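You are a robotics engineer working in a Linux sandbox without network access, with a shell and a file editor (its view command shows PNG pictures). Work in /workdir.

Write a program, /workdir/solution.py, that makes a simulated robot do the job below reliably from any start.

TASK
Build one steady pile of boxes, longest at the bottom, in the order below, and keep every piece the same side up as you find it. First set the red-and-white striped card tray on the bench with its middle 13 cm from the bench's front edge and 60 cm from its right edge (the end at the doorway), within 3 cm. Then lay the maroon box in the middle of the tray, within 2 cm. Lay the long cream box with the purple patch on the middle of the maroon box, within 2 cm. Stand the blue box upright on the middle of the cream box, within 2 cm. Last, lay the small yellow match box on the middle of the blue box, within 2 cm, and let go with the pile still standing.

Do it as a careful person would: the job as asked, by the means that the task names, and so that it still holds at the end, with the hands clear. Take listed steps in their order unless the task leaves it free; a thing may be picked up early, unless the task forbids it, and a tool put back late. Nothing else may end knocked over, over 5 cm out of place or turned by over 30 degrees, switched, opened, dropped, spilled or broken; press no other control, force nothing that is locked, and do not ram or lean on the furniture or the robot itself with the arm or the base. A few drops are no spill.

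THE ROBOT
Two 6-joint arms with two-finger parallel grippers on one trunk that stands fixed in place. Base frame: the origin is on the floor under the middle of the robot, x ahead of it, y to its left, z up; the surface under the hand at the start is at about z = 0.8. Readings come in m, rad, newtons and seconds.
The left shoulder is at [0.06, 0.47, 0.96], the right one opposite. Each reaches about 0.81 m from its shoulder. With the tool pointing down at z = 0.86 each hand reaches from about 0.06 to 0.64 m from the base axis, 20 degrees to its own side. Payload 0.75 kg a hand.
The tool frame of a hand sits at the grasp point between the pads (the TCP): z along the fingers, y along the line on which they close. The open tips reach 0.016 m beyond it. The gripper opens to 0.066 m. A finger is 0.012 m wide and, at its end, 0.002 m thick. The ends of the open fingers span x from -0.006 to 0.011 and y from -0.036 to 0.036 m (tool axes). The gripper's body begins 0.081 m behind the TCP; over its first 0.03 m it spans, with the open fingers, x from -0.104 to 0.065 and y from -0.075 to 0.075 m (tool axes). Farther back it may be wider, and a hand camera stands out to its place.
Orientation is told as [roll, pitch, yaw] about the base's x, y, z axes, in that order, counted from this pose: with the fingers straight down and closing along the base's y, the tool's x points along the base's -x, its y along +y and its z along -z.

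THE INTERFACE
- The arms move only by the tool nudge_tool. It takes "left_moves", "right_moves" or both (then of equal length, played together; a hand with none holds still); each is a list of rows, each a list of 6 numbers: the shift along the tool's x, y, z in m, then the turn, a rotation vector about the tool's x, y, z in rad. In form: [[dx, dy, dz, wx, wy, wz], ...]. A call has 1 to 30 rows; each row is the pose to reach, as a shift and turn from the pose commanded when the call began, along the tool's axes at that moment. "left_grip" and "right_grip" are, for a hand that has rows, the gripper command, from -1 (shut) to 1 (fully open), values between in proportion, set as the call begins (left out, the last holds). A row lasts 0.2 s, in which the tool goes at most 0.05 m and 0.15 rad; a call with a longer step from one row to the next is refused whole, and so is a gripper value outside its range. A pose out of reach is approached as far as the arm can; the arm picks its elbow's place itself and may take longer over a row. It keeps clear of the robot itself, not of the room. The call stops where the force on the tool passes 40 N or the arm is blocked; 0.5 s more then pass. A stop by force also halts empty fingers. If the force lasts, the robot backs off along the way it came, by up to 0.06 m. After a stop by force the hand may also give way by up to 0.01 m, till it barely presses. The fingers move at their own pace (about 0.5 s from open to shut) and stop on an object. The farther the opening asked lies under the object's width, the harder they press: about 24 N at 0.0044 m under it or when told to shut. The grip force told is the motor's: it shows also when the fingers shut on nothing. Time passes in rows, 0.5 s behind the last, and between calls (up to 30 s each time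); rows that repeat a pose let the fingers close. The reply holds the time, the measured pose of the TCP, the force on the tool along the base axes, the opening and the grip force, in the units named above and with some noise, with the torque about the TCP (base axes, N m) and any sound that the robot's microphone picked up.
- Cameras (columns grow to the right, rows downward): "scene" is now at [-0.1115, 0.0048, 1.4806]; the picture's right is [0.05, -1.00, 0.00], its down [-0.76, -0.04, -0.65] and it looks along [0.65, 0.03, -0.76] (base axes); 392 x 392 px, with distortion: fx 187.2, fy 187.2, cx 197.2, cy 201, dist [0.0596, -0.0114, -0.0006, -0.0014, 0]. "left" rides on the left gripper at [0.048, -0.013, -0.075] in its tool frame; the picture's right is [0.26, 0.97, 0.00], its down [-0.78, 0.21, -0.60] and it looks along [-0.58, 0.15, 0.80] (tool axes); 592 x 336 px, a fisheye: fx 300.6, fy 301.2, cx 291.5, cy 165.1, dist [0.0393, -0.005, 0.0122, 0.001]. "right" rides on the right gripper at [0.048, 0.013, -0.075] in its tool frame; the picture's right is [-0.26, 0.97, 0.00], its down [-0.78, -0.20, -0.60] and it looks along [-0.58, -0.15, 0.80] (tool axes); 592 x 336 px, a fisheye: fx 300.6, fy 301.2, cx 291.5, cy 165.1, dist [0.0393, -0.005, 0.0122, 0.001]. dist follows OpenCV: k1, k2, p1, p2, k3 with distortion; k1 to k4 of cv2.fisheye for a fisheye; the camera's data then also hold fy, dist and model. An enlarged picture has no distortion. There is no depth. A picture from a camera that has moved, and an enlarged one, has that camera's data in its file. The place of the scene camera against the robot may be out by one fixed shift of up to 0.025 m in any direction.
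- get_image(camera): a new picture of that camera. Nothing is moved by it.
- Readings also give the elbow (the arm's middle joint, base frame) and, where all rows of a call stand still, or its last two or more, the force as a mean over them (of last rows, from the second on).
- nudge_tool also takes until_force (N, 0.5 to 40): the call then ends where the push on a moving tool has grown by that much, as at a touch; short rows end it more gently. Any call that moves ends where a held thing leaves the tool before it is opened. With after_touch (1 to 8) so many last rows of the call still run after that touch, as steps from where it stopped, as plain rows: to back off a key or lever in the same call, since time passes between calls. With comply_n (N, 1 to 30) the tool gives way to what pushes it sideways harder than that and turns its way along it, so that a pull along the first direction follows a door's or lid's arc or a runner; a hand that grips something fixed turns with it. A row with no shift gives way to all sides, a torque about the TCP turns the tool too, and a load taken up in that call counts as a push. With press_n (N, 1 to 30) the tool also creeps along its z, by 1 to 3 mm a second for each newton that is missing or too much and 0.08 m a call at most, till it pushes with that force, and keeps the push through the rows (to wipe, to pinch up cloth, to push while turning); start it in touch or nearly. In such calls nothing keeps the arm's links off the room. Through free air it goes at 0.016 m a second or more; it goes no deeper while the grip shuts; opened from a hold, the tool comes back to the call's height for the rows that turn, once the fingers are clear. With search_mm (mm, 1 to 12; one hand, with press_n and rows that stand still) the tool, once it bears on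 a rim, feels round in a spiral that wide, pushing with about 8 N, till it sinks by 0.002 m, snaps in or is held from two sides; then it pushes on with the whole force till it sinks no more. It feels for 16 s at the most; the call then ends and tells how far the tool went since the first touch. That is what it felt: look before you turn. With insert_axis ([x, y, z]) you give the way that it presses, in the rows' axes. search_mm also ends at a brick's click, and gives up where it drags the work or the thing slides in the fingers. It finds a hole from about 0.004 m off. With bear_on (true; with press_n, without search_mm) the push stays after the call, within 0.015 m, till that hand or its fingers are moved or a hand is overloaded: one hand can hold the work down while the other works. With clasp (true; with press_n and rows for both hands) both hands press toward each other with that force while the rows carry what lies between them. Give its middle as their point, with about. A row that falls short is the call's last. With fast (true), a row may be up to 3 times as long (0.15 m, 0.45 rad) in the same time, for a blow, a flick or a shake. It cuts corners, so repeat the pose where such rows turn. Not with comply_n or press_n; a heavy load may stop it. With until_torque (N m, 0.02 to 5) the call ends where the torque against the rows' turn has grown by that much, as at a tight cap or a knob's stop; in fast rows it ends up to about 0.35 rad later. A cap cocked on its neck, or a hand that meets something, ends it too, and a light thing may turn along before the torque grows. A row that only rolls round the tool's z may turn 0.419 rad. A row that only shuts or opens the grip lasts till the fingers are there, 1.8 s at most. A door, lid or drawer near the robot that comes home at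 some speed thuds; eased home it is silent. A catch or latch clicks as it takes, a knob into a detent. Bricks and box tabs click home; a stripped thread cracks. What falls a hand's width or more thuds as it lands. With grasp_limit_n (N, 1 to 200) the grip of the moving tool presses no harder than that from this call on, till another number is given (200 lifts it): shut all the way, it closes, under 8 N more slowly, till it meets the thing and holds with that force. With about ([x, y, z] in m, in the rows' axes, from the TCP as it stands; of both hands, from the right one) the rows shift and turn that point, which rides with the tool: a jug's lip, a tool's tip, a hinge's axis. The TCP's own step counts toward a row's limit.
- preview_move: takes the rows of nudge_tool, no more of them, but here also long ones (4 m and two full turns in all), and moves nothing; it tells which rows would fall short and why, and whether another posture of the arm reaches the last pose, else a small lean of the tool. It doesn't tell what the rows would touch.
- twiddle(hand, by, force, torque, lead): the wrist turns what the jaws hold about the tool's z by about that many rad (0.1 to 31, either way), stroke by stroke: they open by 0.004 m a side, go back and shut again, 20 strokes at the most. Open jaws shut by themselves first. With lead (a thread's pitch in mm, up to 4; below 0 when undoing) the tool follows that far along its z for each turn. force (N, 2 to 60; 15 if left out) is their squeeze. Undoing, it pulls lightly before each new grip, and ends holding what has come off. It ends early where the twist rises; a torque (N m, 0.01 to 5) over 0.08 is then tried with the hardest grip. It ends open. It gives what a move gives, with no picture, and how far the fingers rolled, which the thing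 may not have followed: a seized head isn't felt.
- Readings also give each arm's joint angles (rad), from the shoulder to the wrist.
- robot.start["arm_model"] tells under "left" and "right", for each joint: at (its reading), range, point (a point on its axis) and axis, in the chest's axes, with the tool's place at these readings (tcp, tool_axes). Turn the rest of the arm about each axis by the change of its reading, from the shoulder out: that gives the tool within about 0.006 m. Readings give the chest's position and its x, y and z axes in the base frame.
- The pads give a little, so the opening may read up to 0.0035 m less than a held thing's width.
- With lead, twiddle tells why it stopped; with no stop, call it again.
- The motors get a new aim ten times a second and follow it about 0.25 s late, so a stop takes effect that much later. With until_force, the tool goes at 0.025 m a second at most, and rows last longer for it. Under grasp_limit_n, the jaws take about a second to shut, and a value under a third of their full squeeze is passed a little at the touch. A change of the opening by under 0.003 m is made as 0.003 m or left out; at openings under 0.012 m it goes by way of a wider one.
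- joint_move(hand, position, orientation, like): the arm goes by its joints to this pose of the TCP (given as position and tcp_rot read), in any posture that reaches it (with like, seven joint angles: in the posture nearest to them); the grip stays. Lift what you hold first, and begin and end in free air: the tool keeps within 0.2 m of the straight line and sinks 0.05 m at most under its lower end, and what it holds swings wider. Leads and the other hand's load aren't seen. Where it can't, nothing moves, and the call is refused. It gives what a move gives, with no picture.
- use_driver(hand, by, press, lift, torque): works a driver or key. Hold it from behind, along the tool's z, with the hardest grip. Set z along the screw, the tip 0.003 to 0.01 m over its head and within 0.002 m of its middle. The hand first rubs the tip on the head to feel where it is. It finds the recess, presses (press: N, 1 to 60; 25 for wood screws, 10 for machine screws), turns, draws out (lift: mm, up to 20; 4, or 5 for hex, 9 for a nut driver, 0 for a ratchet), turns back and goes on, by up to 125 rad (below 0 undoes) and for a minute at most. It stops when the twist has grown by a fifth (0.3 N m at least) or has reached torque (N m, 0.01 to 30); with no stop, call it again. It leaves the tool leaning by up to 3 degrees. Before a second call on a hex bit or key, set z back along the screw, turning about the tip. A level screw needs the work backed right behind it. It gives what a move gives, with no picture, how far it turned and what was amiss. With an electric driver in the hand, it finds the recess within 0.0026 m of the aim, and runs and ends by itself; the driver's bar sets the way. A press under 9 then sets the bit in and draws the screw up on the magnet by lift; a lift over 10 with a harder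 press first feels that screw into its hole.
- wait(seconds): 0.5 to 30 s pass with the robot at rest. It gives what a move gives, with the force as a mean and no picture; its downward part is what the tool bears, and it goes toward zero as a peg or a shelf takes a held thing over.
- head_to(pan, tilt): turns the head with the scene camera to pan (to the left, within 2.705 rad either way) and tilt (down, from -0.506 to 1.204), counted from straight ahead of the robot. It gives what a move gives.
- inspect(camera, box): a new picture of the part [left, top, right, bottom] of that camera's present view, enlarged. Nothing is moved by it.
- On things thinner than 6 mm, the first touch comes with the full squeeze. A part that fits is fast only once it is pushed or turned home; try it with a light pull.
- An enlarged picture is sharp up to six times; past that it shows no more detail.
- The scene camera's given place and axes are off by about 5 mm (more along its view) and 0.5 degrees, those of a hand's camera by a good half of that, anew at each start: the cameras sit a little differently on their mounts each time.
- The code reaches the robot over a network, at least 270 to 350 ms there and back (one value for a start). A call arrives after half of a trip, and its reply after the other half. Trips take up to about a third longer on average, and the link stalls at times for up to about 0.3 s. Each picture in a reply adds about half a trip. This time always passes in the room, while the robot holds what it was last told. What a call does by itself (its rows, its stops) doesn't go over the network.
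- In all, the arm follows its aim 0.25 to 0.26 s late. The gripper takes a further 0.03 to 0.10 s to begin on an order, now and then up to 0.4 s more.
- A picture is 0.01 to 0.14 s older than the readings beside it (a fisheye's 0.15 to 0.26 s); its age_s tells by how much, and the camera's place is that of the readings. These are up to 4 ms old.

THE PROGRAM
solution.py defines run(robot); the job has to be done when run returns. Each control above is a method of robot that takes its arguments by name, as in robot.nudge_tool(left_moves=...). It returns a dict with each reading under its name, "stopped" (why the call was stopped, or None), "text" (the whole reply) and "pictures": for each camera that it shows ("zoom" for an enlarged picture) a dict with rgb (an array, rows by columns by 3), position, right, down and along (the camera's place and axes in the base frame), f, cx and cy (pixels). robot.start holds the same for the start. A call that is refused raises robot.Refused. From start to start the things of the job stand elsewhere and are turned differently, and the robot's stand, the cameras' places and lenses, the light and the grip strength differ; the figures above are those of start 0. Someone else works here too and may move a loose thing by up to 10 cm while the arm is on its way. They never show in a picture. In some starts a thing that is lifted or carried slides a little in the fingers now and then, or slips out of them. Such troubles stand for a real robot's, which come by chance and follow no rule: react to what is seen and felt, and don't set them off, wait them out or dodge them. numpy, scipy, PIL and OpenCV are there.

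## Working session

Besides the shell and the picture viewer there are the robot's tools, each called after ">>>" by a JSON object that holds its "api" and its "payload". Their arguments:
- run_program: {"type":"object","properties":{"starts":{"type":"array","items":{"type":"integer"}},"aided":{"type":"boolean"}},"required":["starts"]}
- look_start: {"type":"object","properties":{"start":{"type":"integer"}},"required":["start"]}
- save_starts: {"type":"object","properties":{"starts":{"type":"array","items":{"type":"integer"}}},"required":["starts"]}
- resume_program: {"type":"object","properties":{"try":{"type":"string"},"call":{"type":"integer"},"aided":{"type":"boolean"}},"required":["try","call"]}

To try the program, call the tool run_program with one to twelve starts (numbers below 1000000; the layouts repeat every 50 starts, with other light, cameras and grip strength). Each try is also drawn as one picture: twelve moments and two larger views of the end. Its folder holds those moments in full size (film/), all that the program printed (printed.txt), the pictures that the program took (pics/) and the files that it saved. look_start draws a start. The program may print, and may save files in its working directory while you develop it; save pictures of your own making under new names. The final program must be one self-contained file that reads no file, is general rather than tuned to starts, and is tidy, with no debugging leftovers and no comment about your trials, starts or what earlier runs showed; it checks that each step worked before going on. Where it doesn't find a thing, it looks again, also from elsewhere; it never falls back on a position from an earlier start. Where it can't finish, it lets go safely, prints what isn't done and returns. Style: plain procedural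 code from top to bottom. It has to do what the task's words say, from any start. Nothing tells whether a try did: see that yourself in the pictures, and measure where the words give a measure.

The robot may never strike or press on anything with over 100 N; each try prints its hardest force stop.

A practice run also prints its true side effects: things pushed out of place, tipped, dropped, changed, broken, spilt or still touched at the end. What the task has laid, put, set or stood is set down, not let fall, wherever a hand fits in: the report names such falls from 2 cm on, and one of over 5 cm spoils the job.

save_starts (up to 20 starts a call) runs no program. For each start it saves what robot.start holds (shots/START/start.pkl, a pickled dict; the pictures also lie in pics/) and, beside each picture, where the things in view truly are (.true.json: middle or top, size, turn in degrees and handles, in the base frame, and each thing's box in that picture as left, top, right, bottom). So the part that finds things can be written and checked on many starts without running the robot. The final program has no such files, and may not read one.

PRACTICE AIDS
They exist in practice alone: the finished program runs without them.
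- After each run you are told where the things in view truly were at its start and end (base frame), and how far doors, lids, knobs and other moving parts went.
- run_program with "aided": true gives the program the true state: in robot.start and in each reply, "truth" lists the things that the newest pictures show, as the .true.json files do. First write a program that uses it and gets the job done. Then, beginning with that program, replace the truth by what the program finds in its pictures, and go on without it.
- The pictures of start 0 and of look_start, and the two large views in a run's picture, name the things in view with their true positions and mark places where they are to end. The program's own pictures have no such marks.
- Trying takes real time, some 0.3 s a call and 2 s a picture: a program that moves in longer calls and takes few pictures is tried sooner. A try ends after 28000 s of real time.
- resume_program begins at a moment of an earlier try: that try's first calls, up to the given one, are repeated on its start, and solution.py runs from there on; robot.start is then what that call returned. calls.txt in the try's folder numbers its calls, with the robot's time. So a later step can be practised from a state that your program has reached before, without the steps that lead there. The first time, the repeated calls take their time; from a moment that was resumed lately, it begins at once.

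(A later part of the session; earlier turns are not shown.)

View /workdir/v/scene.png

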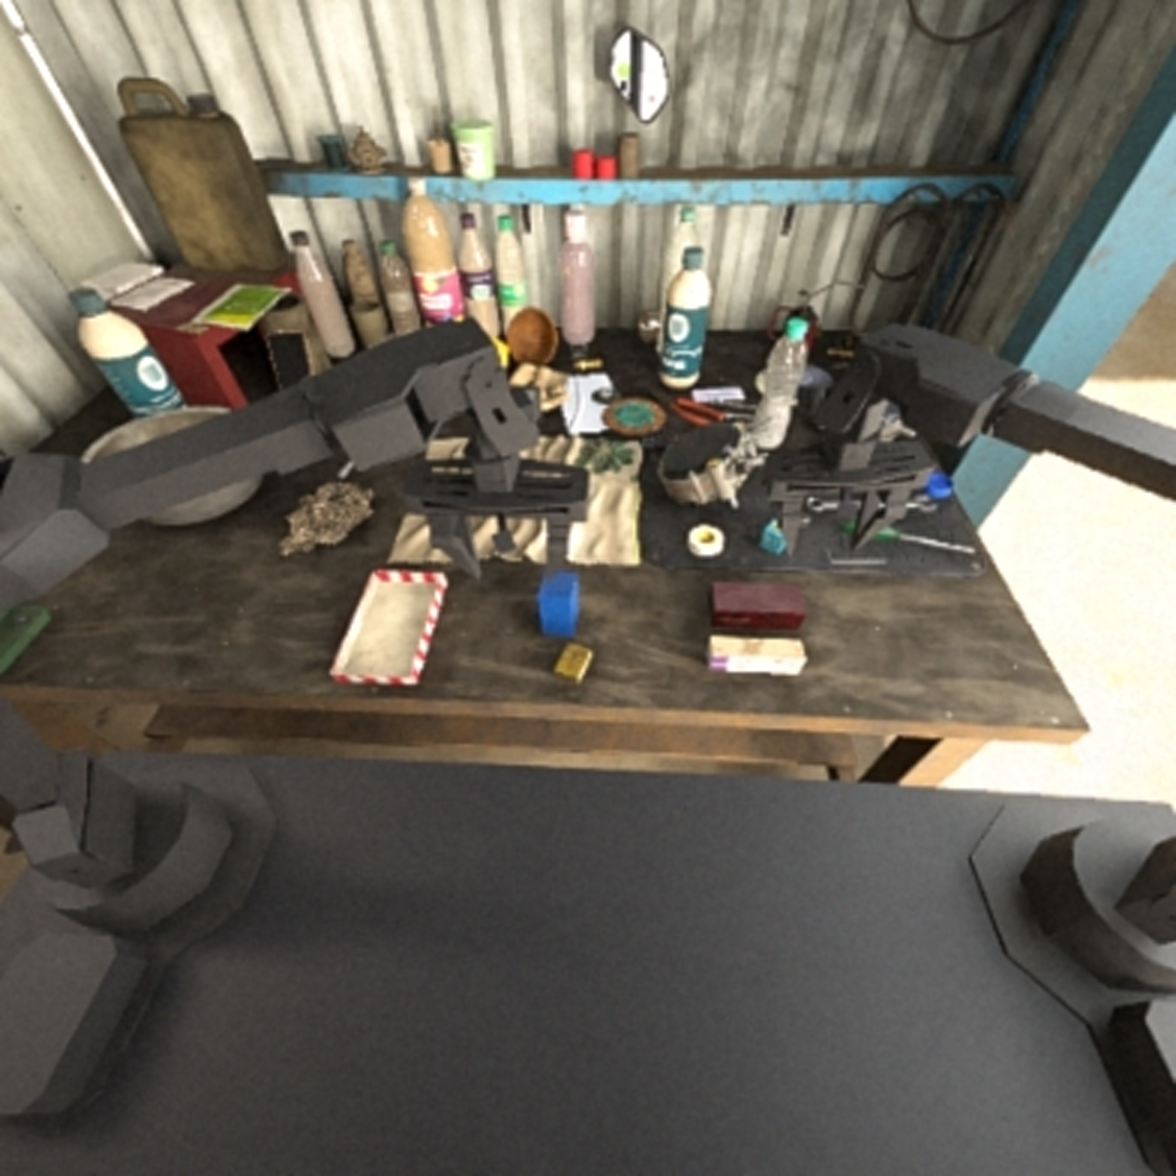

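View /workdir/v/hands.png

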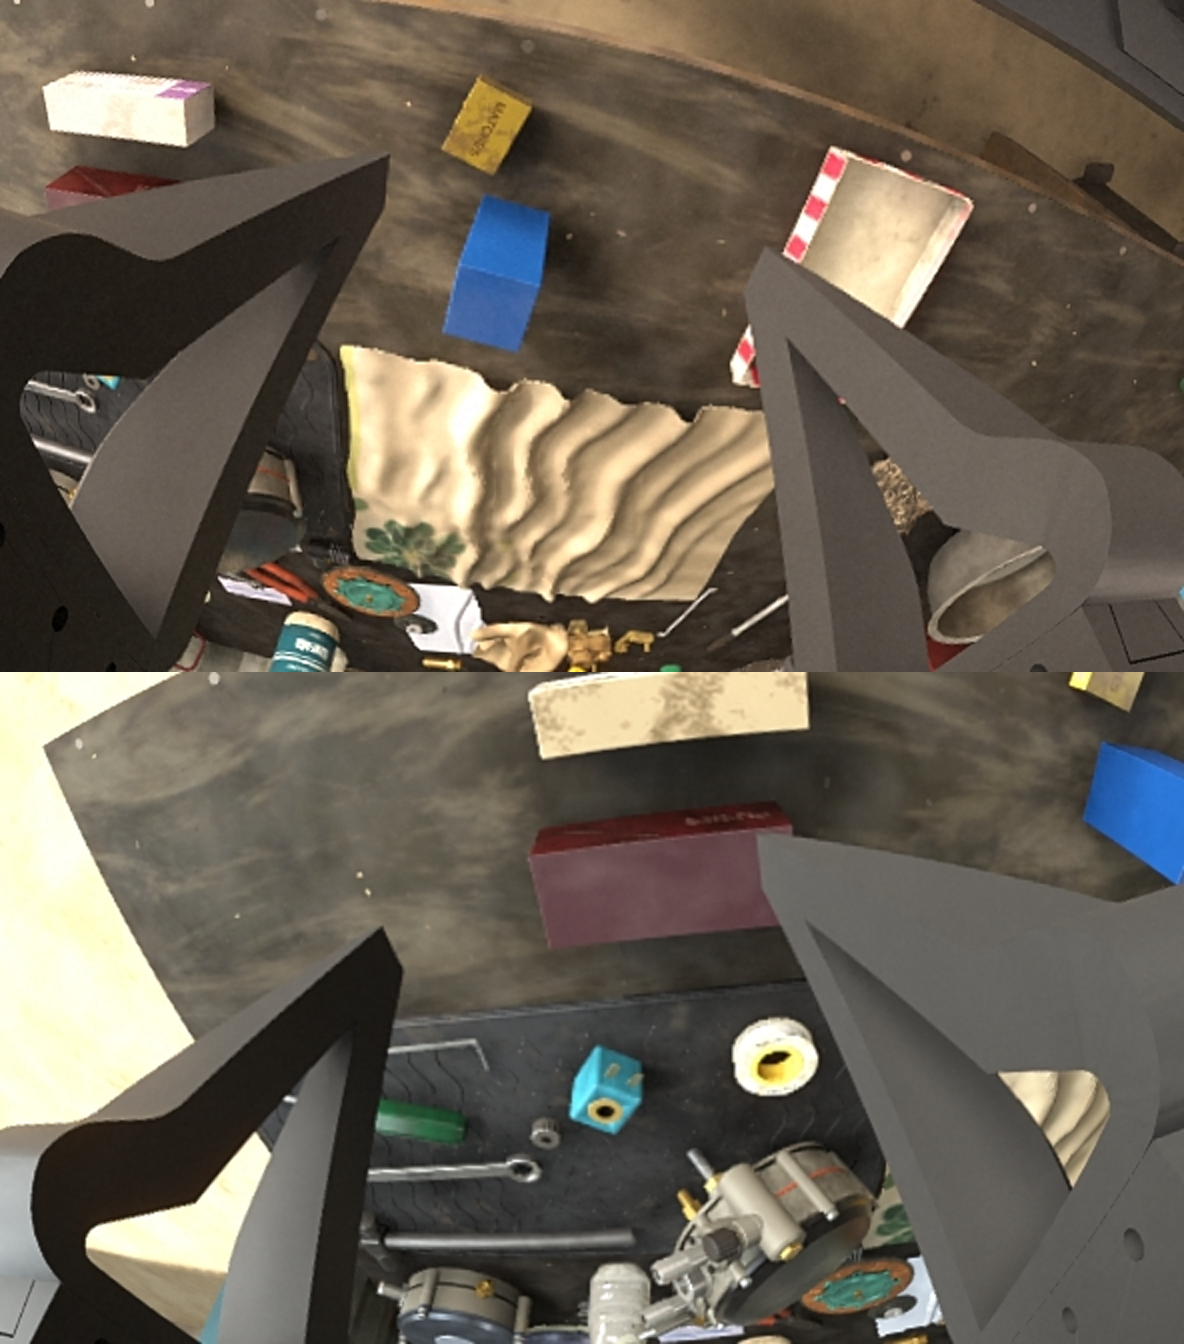

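```bash
cd /workdir; cat > solution.py <<'E'
import numpy as np, pickle, time
def run(robot):
    log=[]
    def rec(name,r):
        log.append((name,r))
        print('-----',name, {k:(v['rgb'].shape,{a:b for a,b in v.items() if a!='rgb'}) for k,v in r.get('pictures',{}).items()} if name.startswith('z') else list(r.get('pictures',{})))
        print(r['text'][:1500]); print([k for k in r])
        return r
    rec('z1',robot.inspect(camera='scene',box=[100,175,165,240]))
    rec('z2',robot.inspect(camera='scene',box=[160,170,290,235]))
    rec('z3',robot.inspect(camera='left',box=[200,50,400,200]))
    rec('head',robot.head_to(pan=0.0,tilt=0.9))
    rec('pv',robot.preview_move(left_moves=[[-0.3,-0.2,0,0,0,0]]))
    rec('n1',robot.nudge_tool(left_moves=[[0,0.03*i,0,0,0,0] for i in range(1,8)],right_moves=[[0,-0.03*i,0,0,0,0] for i in range(1,8)]))
    rec('g',robot.get_image(camera='scene'))
    rec('w',robot.wait(seconds=0.5))
    pickle.dump(log,open('log.pkl','wb'))
E
```

```text
(no output)
```

>>> {"api": "run_program", "payload": {"starts": [0], "aided": true}}

```text
start 0: the program ran to its end; ended at 8 s after 8 calls; force stops 0; side effects: none; picture: runs/003_start0/film.png
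truly, at the start (base frame, m): striped card tray middle [0.397, 0.333, 0.81], turned 0.0 degrees; bench front strip top [0.41, 0.03, 0.8], turned -90.0 degrees; maroon fuse box middle [0.45, -0.202, 0.82], turned -90.0 degrees; striped card tray top [0.397, 0.333, 0.802], turned 0.0 degrees; gasket shellac box middle [0.361, -0.189, 0.818], turned -90.0 degrees; blue spark plug box middle [0.42, 0.089, 0.844], turned 85.0 degrees; yellow match box middle [0.343, 0.064, 0.807], turned -18.0 degrees; black knurled idle screw middle [0.657, -0.18, 0.912], turned 168.0 degrees; teal solenoid coil middle [0.595, -0.252, 0.825], turned -125.0 degrees; thread tape spool middle [0.595, -0.14, 0.813], turned -80.0 degrees; hex key middle [0.575, -0.381, 0.807], turned -88.0 degrees; knurled coil nut middle [0.655, -0.31, 0.811], turned -90.0 degrees; green screwdriver middle [0.612, -0.466, 0.817], turned -107.0 degrees; black-lidded gas reducer middle [0.733, -0.167, 0.857], turned 168.0 degrees
truly, at the end (base frame, m): striped card tray middle [0.397, 0.333, 0.81], turned 0.0 degrees; bench front strip top [0.41, 0.03, 0.8], turned -90.0 degrees; maroon fuse box middle [0.45, -0.202, 0.82], turned -90.0 degrees; striped card tray top [0.397, 0.333, 0.802], turned 0.0 degrees; gasket shellac box middle [0.361, -0.189, 0.818], turned -90.0 degrees; blue spark plug box middle [0.42, 0.089, 0.844], turned 85.0 degrees; yellow match box middle [0.343, 0.064, 0.807], turned -18.0 degrees; hex key middle [0.575, -0.381, 0.807], turned -88.0 degrees; green screwdriver middle [0.612, -0.466, 0.817], turned -107.0 degrees; teal solenoid coil middle [0.595, -0.252, 0.825], turned -125.0 degrees; knurled coil nut middle [0.655, -0.31, 0.811], turned -90.0 degrees; 19 mm spanner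 middle [0.705, -0.437, 0.809], turned -87.0 degrees; thread tape spool middle [0.595, -0.14, 0.813], turned -80.0 degrees
, 1.651, 0.618]
left_elbow: [0.0289, 0.4919, 1.2629]
right_position: [0.3623, -0.4189, 1.0375]
right_tcp_rot: [-0.004, 0.023, 0.002]
right_wrist_force: [14.1, 3.2, 4.2]
right_wrist_torque: [-0.06, 0.3, -0.02]
right_gripper_width: 0.0661
right_grasp_force: 0.1
right_joint angles: [0.166, -0.155, 0.0, 1.82, 0.002, 1.499, 0.164]
right_elbow: [0.0721, -0.468, 1.266]
left joints allow a turn about the tool's z of: [3.665, -2.443]
right joints allow a turn about the tool's z of: [2.793, -3.142]
chest position: [-0.0001, 0.0001, 0.96]
chest axes: [[1.0, 0.0, 0.0], [0.0, 1.0, 0.0], [0.0, 0.0, 1.0]]
head pan, tilt: [0.0, 0.899]
['stopped', 'text', 'clock', 'left_position', 'left_tcp_rot', 'left_wrist_force', 'left_wrist_torque', 'left_gripper_width', 'left_grasp_force', 'left_joint angles', 'left_elbow', 'right_position', 'right_tcp_rot', 'right_wrist_force', 'right_wrist_torque', 'right_gripper_width', 'right_grasp_force', 'right_joint angles', 'right_elbow', "left joints allow a turn about the tool's z of", "right joints allow a turn about the tool's z of", 'chest position', 'chest axes', 'head pan, tilt', 'truth', 'pictures']
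----- g ['scene']
taken
['stopped', 'text', 'taken', 'truth', 'pictures']
----- w []
clock: 7.3
left_position: [0.2699, 0.3204, 1.0832]
left_tcp_rot: [0.005, 0.014, 0.0]
left_wrist_force: [8.8, -7.7, 4.4]
left_mean force: [9.52, -8.19, 4.84]
left_wrist_torque: [-0.11, -0.31, 0.06]
left_gripper_width: 0.0661
left_grasp_force: 0.2
left_joint angles: [0.616, -0.323, 0.0, 1.829, 0.003, 1.651, 0.616]
left_elbow: [0.0281, 0.492, 1.263]
right_position: [0.3619, -0.4202, 1.0373]
right_tcp_rot: [0.0, 0.022, 0.0]
right_wrist_force: [12.9, 3.3, 3.6]
right_mean force: [13.0, 3.13, 3.97]
right_wrist_torque: [-0.14, 0.12, -0.01]
right_gripper_width: 0.0661
right_grasp_force: 0.1
right_joint angles: [0.161, -0.155, 0.0, 1.822, 0.003, 1.499, 0.161]
right_elbow: [0.0721, -0.468, 1.266]
chest position: [-0.0001, 0.0001, 0.96]
chest axes: [[1.0, 0.0, 0.0], [0.0, 1.0, 0.0], [0.0, 0.0, 1.0]]
head pan, tilt: [0.0, 0.899]
['stopped', 'text', 'clock', 'left_position', 'left_tcp_rot', 'left_wrist_force', 'left_mean force', 'left_wrist_torque', 'left_gripper_width', 'left_grasp_force', 'left_joint angles', 'left_elbow', 'right_position', 'right_tcp_rot', 'right_wrist_force', 'right_mean force', 'right_wrist_torque', 'right_gripper_width', 'right_grasp_force', 'right_joint angles', 'right_elbow', 'chest position', 'chest axes', 'head pan, tilt', 'truth', 'pictures']
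```

```bash
cd /workdir; ls -R runs/003_start0 | head -50; cat runs/003_start0/calls.txt; grep -v -E "^(left|right|chest|head)" runs/003_start0/printed.txt | cut -c1-900 | head -30
```

```text
runs/003_start0:
calls.txt
film
film.png
log.pkl
pics
printed.txt
solution.py

runs/003_start0/film:
00_0s.png
01_0s.png
02_5s.png
03_5s.png
04_5s.png
05_5s.png
06_6s.png
07_6s.png
08_6s.png
09_6s.png
10_8s.png
11_8s.png

runs/003_start0/pics:
000_left.json
000_left.png
000_right.json
000_right.png
000_scene.json
000_scene.png
001_zoom.json
001_zoom.png
002_zoom.json
002_zoom.png
003_zoom.json
003_zoom.png
008_scene.json
008_scene.png
1 0.2 s inspect
2 0.7 s inspect
3 1.3 s inspect
4 2.8 s head_to
5 3.1 s preview_move
6 5.3 s nudge_tool
7 5.7 s get_image
8 7.3 s wait
----- z1 {'zoom': ((392, 392, 3), {'position': array([-0.1115,  0.0048,  1.4806]), 'right': array([ 0.0497, -0.9988,  0.    ]), 'down': array([-0.7623, -0.0379, -0.6461]), 'along': array([ 0.6453,  0.0321, -0.7633]), 'f': 1133.3, 'cx': 582.2, 'cy': 157.0, 'age_s': 0.028})}
6.05 times; it has an f, cx and cy of its own
['stopped', 'text', '6.05 times; it has an f, cx and cy of its own', 'truth', 'pictures']
----- z2 {'zoom': ((392, 392, 3), {'position': array([-0.1115,  0.0048,  1.4806]), 'right': array([ 0.0497, -0.9988,  0.    ]), 'down': array([-0.7623, -0.0379, -0.6461]), 'along': array([ 0.6453,  0.0321, -0.7633]), 'f': 569.8, 'cx': 112.8, 'cy': 191.3, 'age_s': 0.045})}
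3.04 times; it has an f, cx and cy of its own
['stopped', 'text', '3.04 times; it has an f, cx and cy of its own', 'truth', 'pictures']
----- z3 {'zoom': ((592, 592, 3), {'position': array([0.2201, 0.0999, 1.1602]), 'right': array([-0.2538,  0.9672,  0.0095]), 'down': array([0.7804, 0.199 , 0.5928]), 'along': array([ 0.5714,  0.1578, -0.8053]), 'f': 821.5, 'cx': 268.9, 'cy': 417.1, 'age_s': 0.221})}
2.73 times; it has an f, cx and cy of its own
['stopped', 'text', '2.73 times; it has an f, cx and cy of its own', 'truth', 'pictures']
----- head []
clock: 2.8
['stopped', 'text', 'clock', 'left_position', 'left_tcp_rot', 'left_wrist_force', 'left_wrist_torque', 'left_gripper_width', 'left_grasp_force', 'left_joint angles', 'left_elbow', 'right_position', 'right_tcp_rot', 'right_wrist_force', 'right_wrist_torque', 'right_gripper_width', 'right_grasp_force', 'right_joint angles', 'right_elbow', 'chest position', 'chest axes', 'head pan, tilt', 'truth', 'pictures']
----- pv []
['stopped', 'text', 'left hand would fall short', 'truth', 'pictures']
----- n1 []
clock: 5.3
['stopped', 'text', 'clock', 'left_position', 'left_tcp_rot', 'left_wrist_force', 'left_wrist_torque', 'left_gripper_width', 'left_grasp_force', 'left_joint angles', 'left_elbow', 'right_position', 'right_tcp_rot', 'right_wrist_force', 'right_wrist_torque', 'right_gripper_width', 'right_grasp_force', 'right_joint angles', 'right_elbow', "left joints allow a turn about the tool's z of", "right joints allow a turn about the tool's z of", 'chest position', 'chest axes', 'head pan, tilt', 'truth', 'pictures']
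----- g ['scene']
taken
['stopped', 'text', 'taken', 'truth', 'pictures']
----- w []
clock: 7.3
['stopped', 'text', 'clock', 'left_position', 'left_tcp_rot', 'left_wrist_force', 'left_mean force', 'left_wrist_torque', 'left_gripper_width', 'left_grasp_force', 'left_joint angles', 'left_elbow', 'right_position', 'right_tcp_rot', 'right_wrist_force', 'right_mean force', 'right_wrist_torque', 'right_gripper_width', 'right_grasp_force', 'right_joint angles', 'right_elbow', 'chest position', 'chest axes', 'head pan, tilt', 'truth', 'pictures']
```

```bash
cd /workdir; python3 -c "
import cv2,numpy as np,pickle
L=pickle.load(open('runs/003_start0/log.pkl','rb'))
ims=[cv2.resize(r['pictures']['zoom']['rgb'],(592,592),interpolation=cv2.INTER_CUBIC) for n,r in L[:3]]
cv2.imwrite('v/a.png',np.hstack(ims)[...,::-1])
print(L[4][1]['text']); print(L[3][1]['text'][:200]); print(L[5][1]['text'][:300]); print(L[5][1]['truth'].keys() if isinstance(L[5][1]['truth'],dict) else L[5][1]['truth'][:2])
"
```

```text
left hand would fall short: row 1 (row 1: the arm is stretched; short by 0.258 m and 0.0 rad; no clear posture reaches the last pose from here)
clock: 2.8
left_position: [0.2679, 0.1128, 1.0848]
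left_tcp_rot: [0.009, 0.007, 0.0]
left_wrist_force: [-0.3, 1.3, -1.3]
left_wrist_torque: [-0.09, -0.11, 0.04]
left_gripper_width: 0.0661
left_grasp_f
clock: 5.3
left_position: [0.2701, 0.319, 1.0836]
left_tcp_rot: [0.003, 0.012, -0.001]
left_wrist_force: [10.8, -7.4, 5.7]
left_wrist_torque: [-0.18, -0.35, 0.03]
left_gripper_width: 0.0661
left_grasp_force: 0.1
left_joint angles: [0.62, -0.321, 0.0, 1.826, 0.003, 1.651, 0.618]
left_elbow: [0.0289, 
[{'name': 'striped card tray', 'centre': [0.397, 0.333, 0.81], 'size': [0.188, 0.108, 0.021], 'yaw': 0.0, 'tilt': 0, 'foot_top_z': [0.8, 0.821]}, {'name': 'bench front strip', 'top': [0.41, 0.03, 0.8], 'size': [1.16, 0.25], 'yaw': -90.0}]
```

View /workdir/v/a.png

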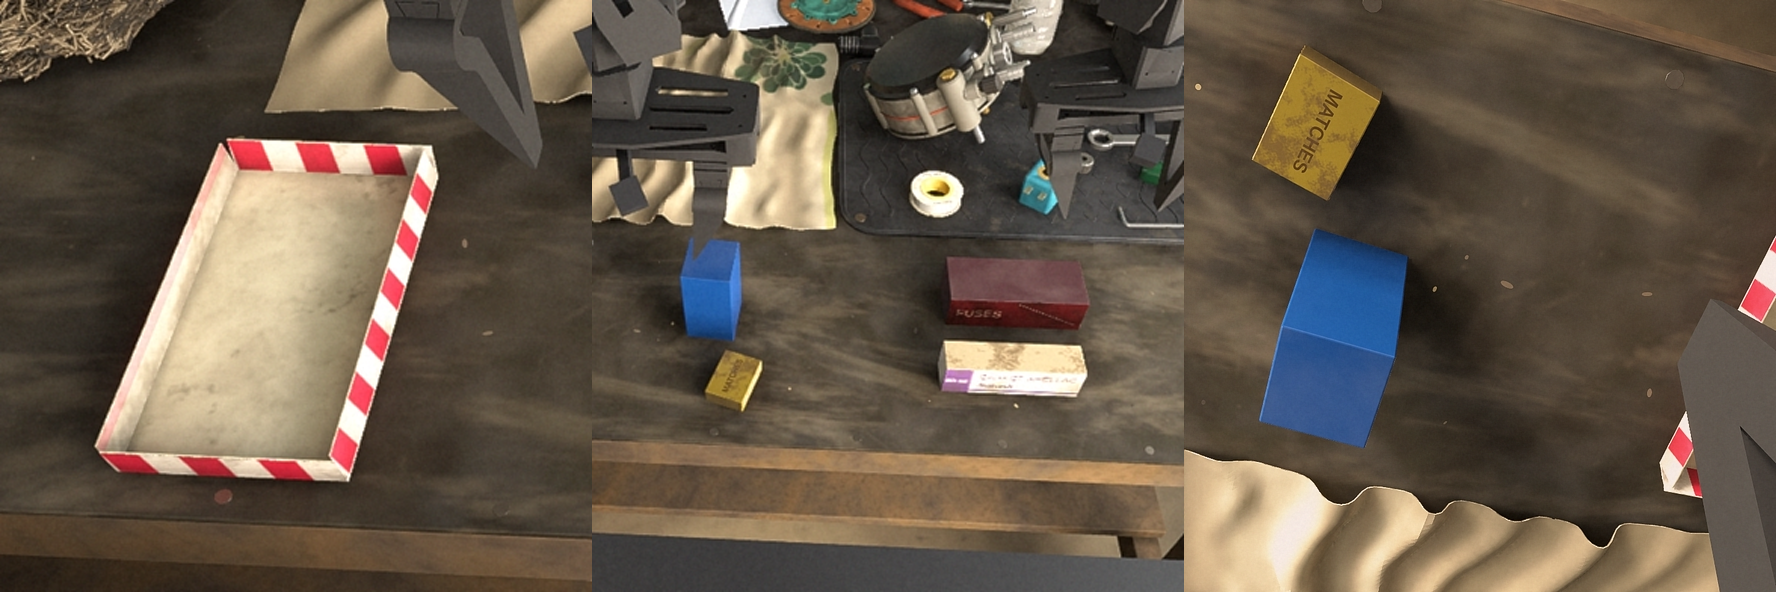

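```bash
cd /workdir; cat > geo.py <<'E'
import numpy as np, cv2
def project(cam,P):
    P=np.atleast_2d(P)-cam['position']
    x=P@cam['right'];y=P@cam['down'];z=P@cam['along']
    m=cam.get('model');f=cam['f'];fy=cam.get('fy',f)
    if m=='fisheye':
        r=np.hypot(x,y)+1e-12;t=np.arctan2(r,z);k=cam['dist']
        td=t*(1+k[0]*t**2+k[1]*t**4+k[2]*t**6+k[3]*t**8)
        a=x/r*td;b=y/r*td
    else:
        a=x/z;b=y/z
        if m=='radial':
            k1,k2,p1,p2,k3=cam['dist'];r2=a*a+b*b;s=1+k1*r2+k2*r2**2+k3*r2**3
            a,b=a*s+2*p1*a*b+p2*(r2+2*a*a),b*s+p1*(r2+2*b*b)+2*p2*a*b
    return np.stack([f*a+cam['cx'],fy*b+cam['cy']],1)
def ortho(cam,x0,x1,y0,y1,res,z=0.8):
    xs=np.arange(x1,x0,-res);ys=np.arange(y1,y0,-res)
    X,Y=np.meshgrid(xs,ys,indexing='ij')
    uv=project(cam,np.stack([X.ravel(),Y.ravel(),np.full(X.size,z)],1)).reshape(*X.shape,2).astype(np.float32)
    return cv2.remap(cam['rgb'],uv[...,0],uv[...,1],cv2.INTER_CUBIC)
E
python3 -c "
import cv2,numpy as np,pickle
from geo import *
ims=[]
for s in range(30):
    d=pickle.load(open(f'shots/{s}/start.pkl','rb'))
    im=ortho(d['pictures']['scene'],0.18,0.66,-0.72,0.72,0.0028)
    cv2.putText(im,str(s),(5,20),0,0.7,(0,255,0),2)
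    ims.append(im)
cv2.imwrite('v/a.png',np.vstack([np.hstack(ims[i:i+3]) for i in range(0,24,3)])[...,::-1])
"
```

```text
(no output)
```

View /workdir/v/a.png

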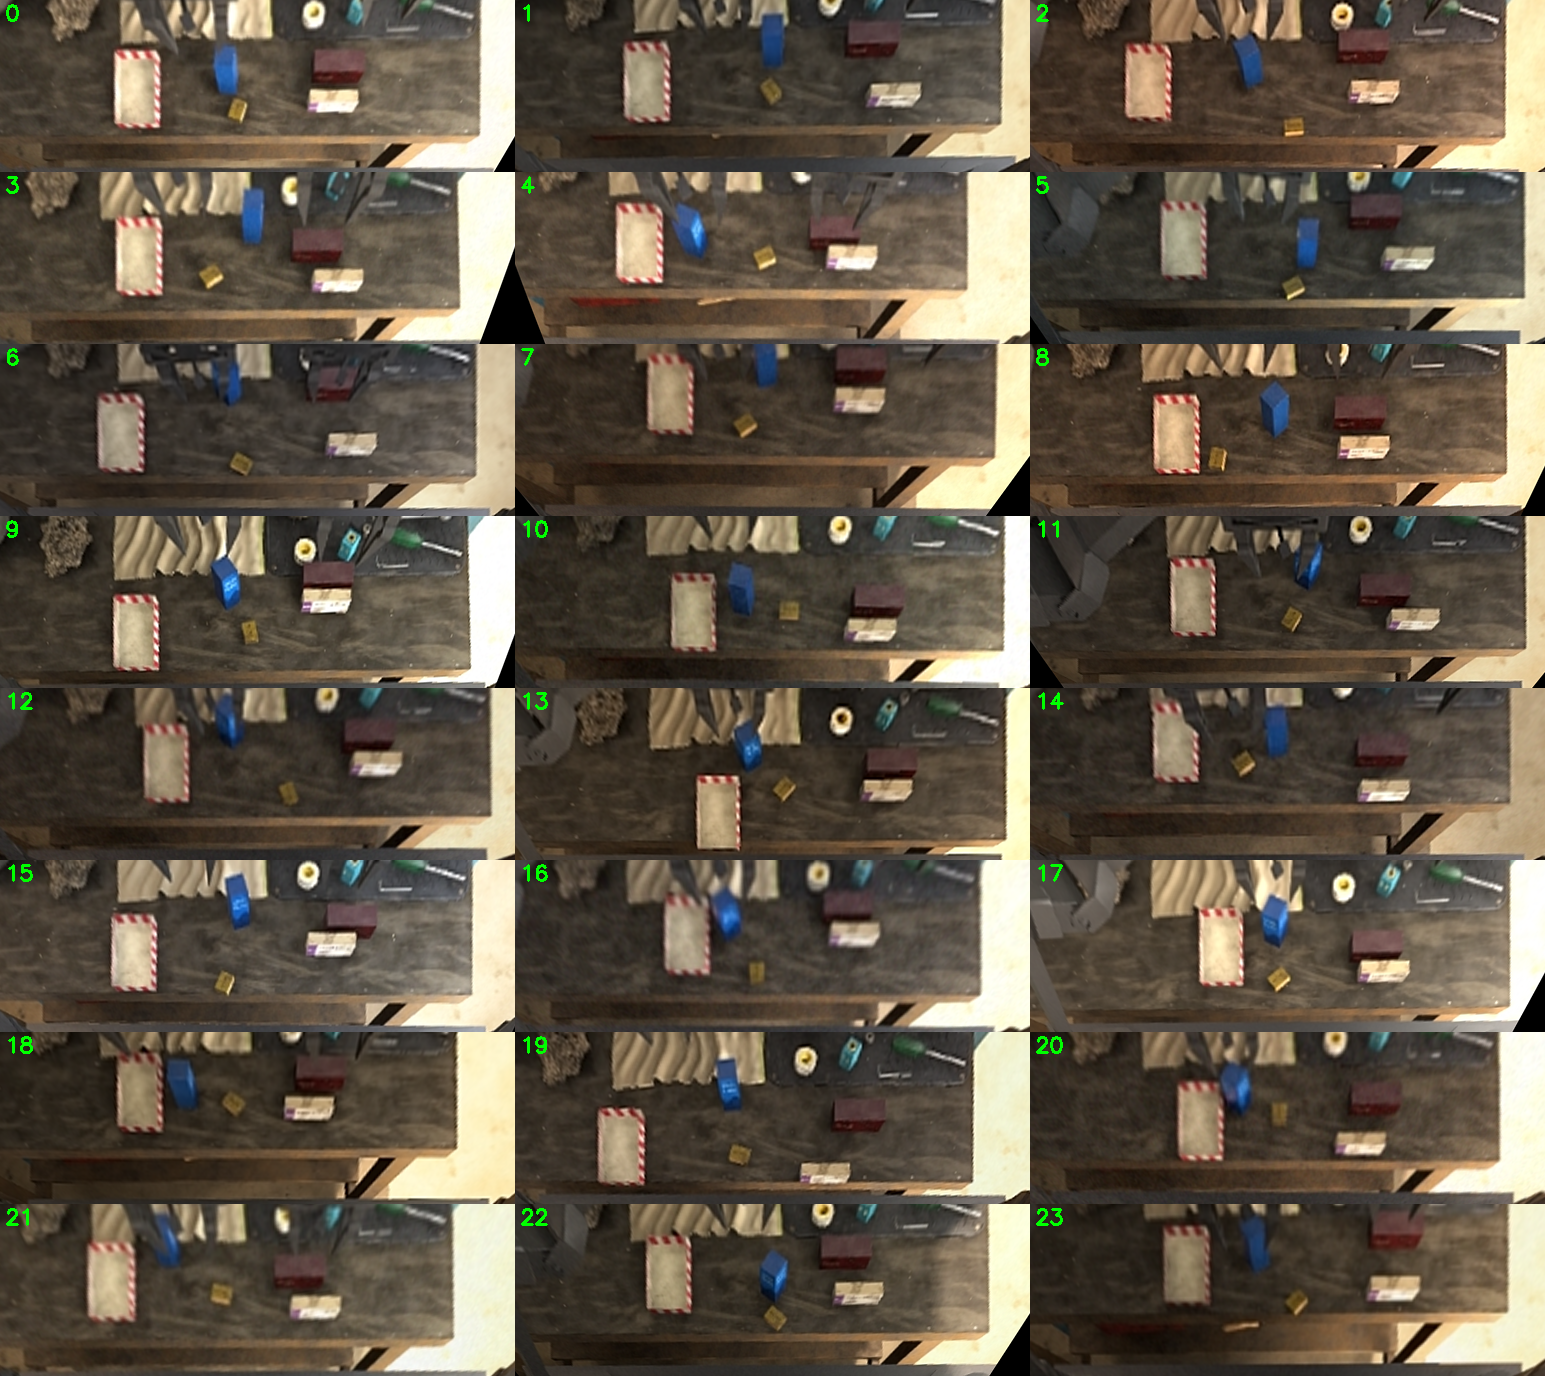

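```bash
cd /workdir; cat > base.py <<'E'
import numpy as np, cv2, pickle, time
from scipy.spatial.transform import Rotation
def rot(v): return Rotation.from_rotvec(v).as_matrix()
def rotvec(R): return Rotation.from_matrix(R).as_rotvec()
DOWN=np.diag([-1.,1.,-1.])
def tool_axes(heading,lean): return rot([0,0,heading])@rot([0,-lean,0])@DOWN
def read_pose(r,hand):
    return np.array(r[hand+'_position']),Rotation.from_euler('xyz',r[hand+'_tcp_rot']).as_matrix()@DOWN
def project(cam,P):
    P=np.atleast_2d(P)-cam['position']
    x=P@cam['right'];y=P@cam['down'];z=P@cam['along']
    m=cam.get('model');f=cam['f'];fy=cam.get('fy',f)
    if m=='fisheye':
        r=np.hypot(x,y)+1e-12;t=np.arctan2(r,z);k=cam['dist']
        td=t*(1+k[0]*t**2+k[1]*t**4+k[2]*t**6+k[3]*t**8)
        a=x/r*td;b=y/r*td
    else:
        a=x/z;b=y/z
        if m=='radial':
            k1,k2,p1,p2,k3=cam['dist'];r2=a*a+b*b;s=1+k1*r2+k2*r2**2+k3*r2**3
            a,b=a*s+2*p1*a*b+p2*(r2+2*a*a),b*s+p1*(r2+2*b*b)+2*p2*a*b
    return np.stack([f*a+cam['cx'],fy*b+cam['cy']],1)
def fk(model,q,chest=np.array([0,0,0.96])):
    R=np.eye(3);t=np.zeros(3);axes=[];pts=[]
    for a,p,q0,qi in zip(model['axis'],model['point'],model['at'],q):
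        a=np.array(a);p=np.array(p)
        axes.append(R@a);pts.append(R@p+t+chest)
        if not a.any(): continue
        Ri=rot(a/np.linalg.norm(a)*(qi-q0))
        t=t+R@(p-Ri@p);R=R@Ri
    return R@np.array(model['tcp'])+t+chest,R@np.array(model['tool_axes']).T,np.array(axes),np.array(pts)
def ik(model,p,R,q):
    q=np.array(q,float);lo,hi=np.array(model['range']).T
    for i in range(60):
        p1,R1,ax,pt=fk(model,q)
        e=np.r_[p-p1,0.2*rotvec(R@R1.T)]
        if np.linalg.norm(e)<2e-4: break
        J=np.vstack([np.cross(ax,p1-pt).T,0.2*ax.T])
        dq=J.T@np.linalg.solve(J@J.T+1e-4*np.eye(6),e)
        q=np.clip(q+dq*min(1,0.4/np.abs(dq).max()),lo,hi)
    return q,np.linalg.norm(e)
def rows_to(r,hand,p,R,step=0.035,turn=0.11,n=None):
    p0,R0=read_pose(r,hand)
    d=R0.T@(p-p0);w=rotvec(R0.T@R)
    n=n or int(max(1,np.ceil(np.linalg.norm(d)/step),np.ceil(np.linalg.norm(w)/turn)))
    return [list(map(float,np.r_[d,w]*k/n)) for k in range(1,n+1)]
E
cat > exp1.py <<'E'
def run(robot):
    log=[];st={'r':robot.start}
    T={t['name']:t for t in robot.start['truth'] if 'centre' in t}
    def go(hand,p,R,**kw):
        rows=rows_to(st['r'],hand,np.array(p),R)
        st['r']=robot.nudge_tool(**{hand+'_moves':rows},**kw)
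        if st['r']['stopped']: print('stopped',st['r']['stopped'])
    def keep(name,r):
        log.append(dict(name=name,pic=list(r['pictures'].values())[0],truth=r.get('truth'),read={k:v for k,v in st['r'].items() if k not in('pictures','text','truth')}))
    def zoom(name,P,size):
        u,v=project(scene,np.array(P))[0]
        keep(name,robot.inspect(camera='scene',box=[int(u-size/2),int(v-size/2),int(u+size/2),int(v+size/2)]))
    go('left',[0.30,0.42,1.10],tool_axes(0,0));go('right',[0.30,-0.42,1.10],tool_axes(0,0))
    robot.head_to(pan=0.0,tilt=0.95)
    r=robot.get_image(camera='scene');keep('scene',r);scene=r['pictures']['scene']
    for y in (0.33,0,-0.33): zoom('wide',[0.4,y,0.8],130)
    zoom('corner',[0.38,-0.6,0.8],110)
    for n in ['striped card tray','maroon fuse box','gasket shellac box','blue spark plug box','yellow match box']:
        zoom('z '+n,T[n]['centre'],66)
    rng=np.random.default_rng(int(T['blue spark plug box']['centre'][0]*1000))
    for hand,names in (('right',['maroon fuse box','gasket shellac box','blue spark plug box']),('left',['striped card tray','blue spark plug box','yellow match box'])):
        sy=0.47 if hand=='left' else -0.47
        for n in names:
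            c=np.array(T[n]['centre']);top=T[n]['foot_top_z'][1]
            rad=np.arctan2(c[1]-sy,c[0]-0.06);dist=np.hypot(c[1]-sy,c[0]-0.06)
            yaw=np.radians(T[n]['yaw'])
            per=np.pi/2 if 'blue' in n else np.pi
            h=rad+(yaw-rad+per/2)%per-per/2
            lean=np.clip((dist-0.48)*3,0,0.5)
            R=tool_axes(h,lean)
            fwd=np.array([np.cos(h),np.sin(h),0])
            for k,(back,up) in enumerate(((0.05,0.12),(0.0,0.045))):
                p=np.array([c[0],c[1],top+up])-back*fwd
                if k==0: go(hand,[p[0],p[1],1.0],R)
                p[2]=max(p[2],0.915) if ('yellow' in n or 'tray' in n) else p[2]
                go(hand,p,R);go(hand,p,R)
                keep(hand+' '+n+' %d'%k,robot.get_image(camera=hand))
                print(hand,n,np.round(read_pose(st['r'],hand)[0]-p,4),np.round(rotvec(read_pose(st['r'],hand)[1]@R.T),3))
            go(hand,[p[0],p[1],1.0],R)
        go(hand,[0.3,np.sign(sy)*0.42,1.10],tool_axes(0,0))
    pickle.dump((log,robot.start['truth'],robot.start['arm_model']),open('log.pkl','wb'))
E
cat base.py exp1.py > solution.py
```

```text
(no output)
```

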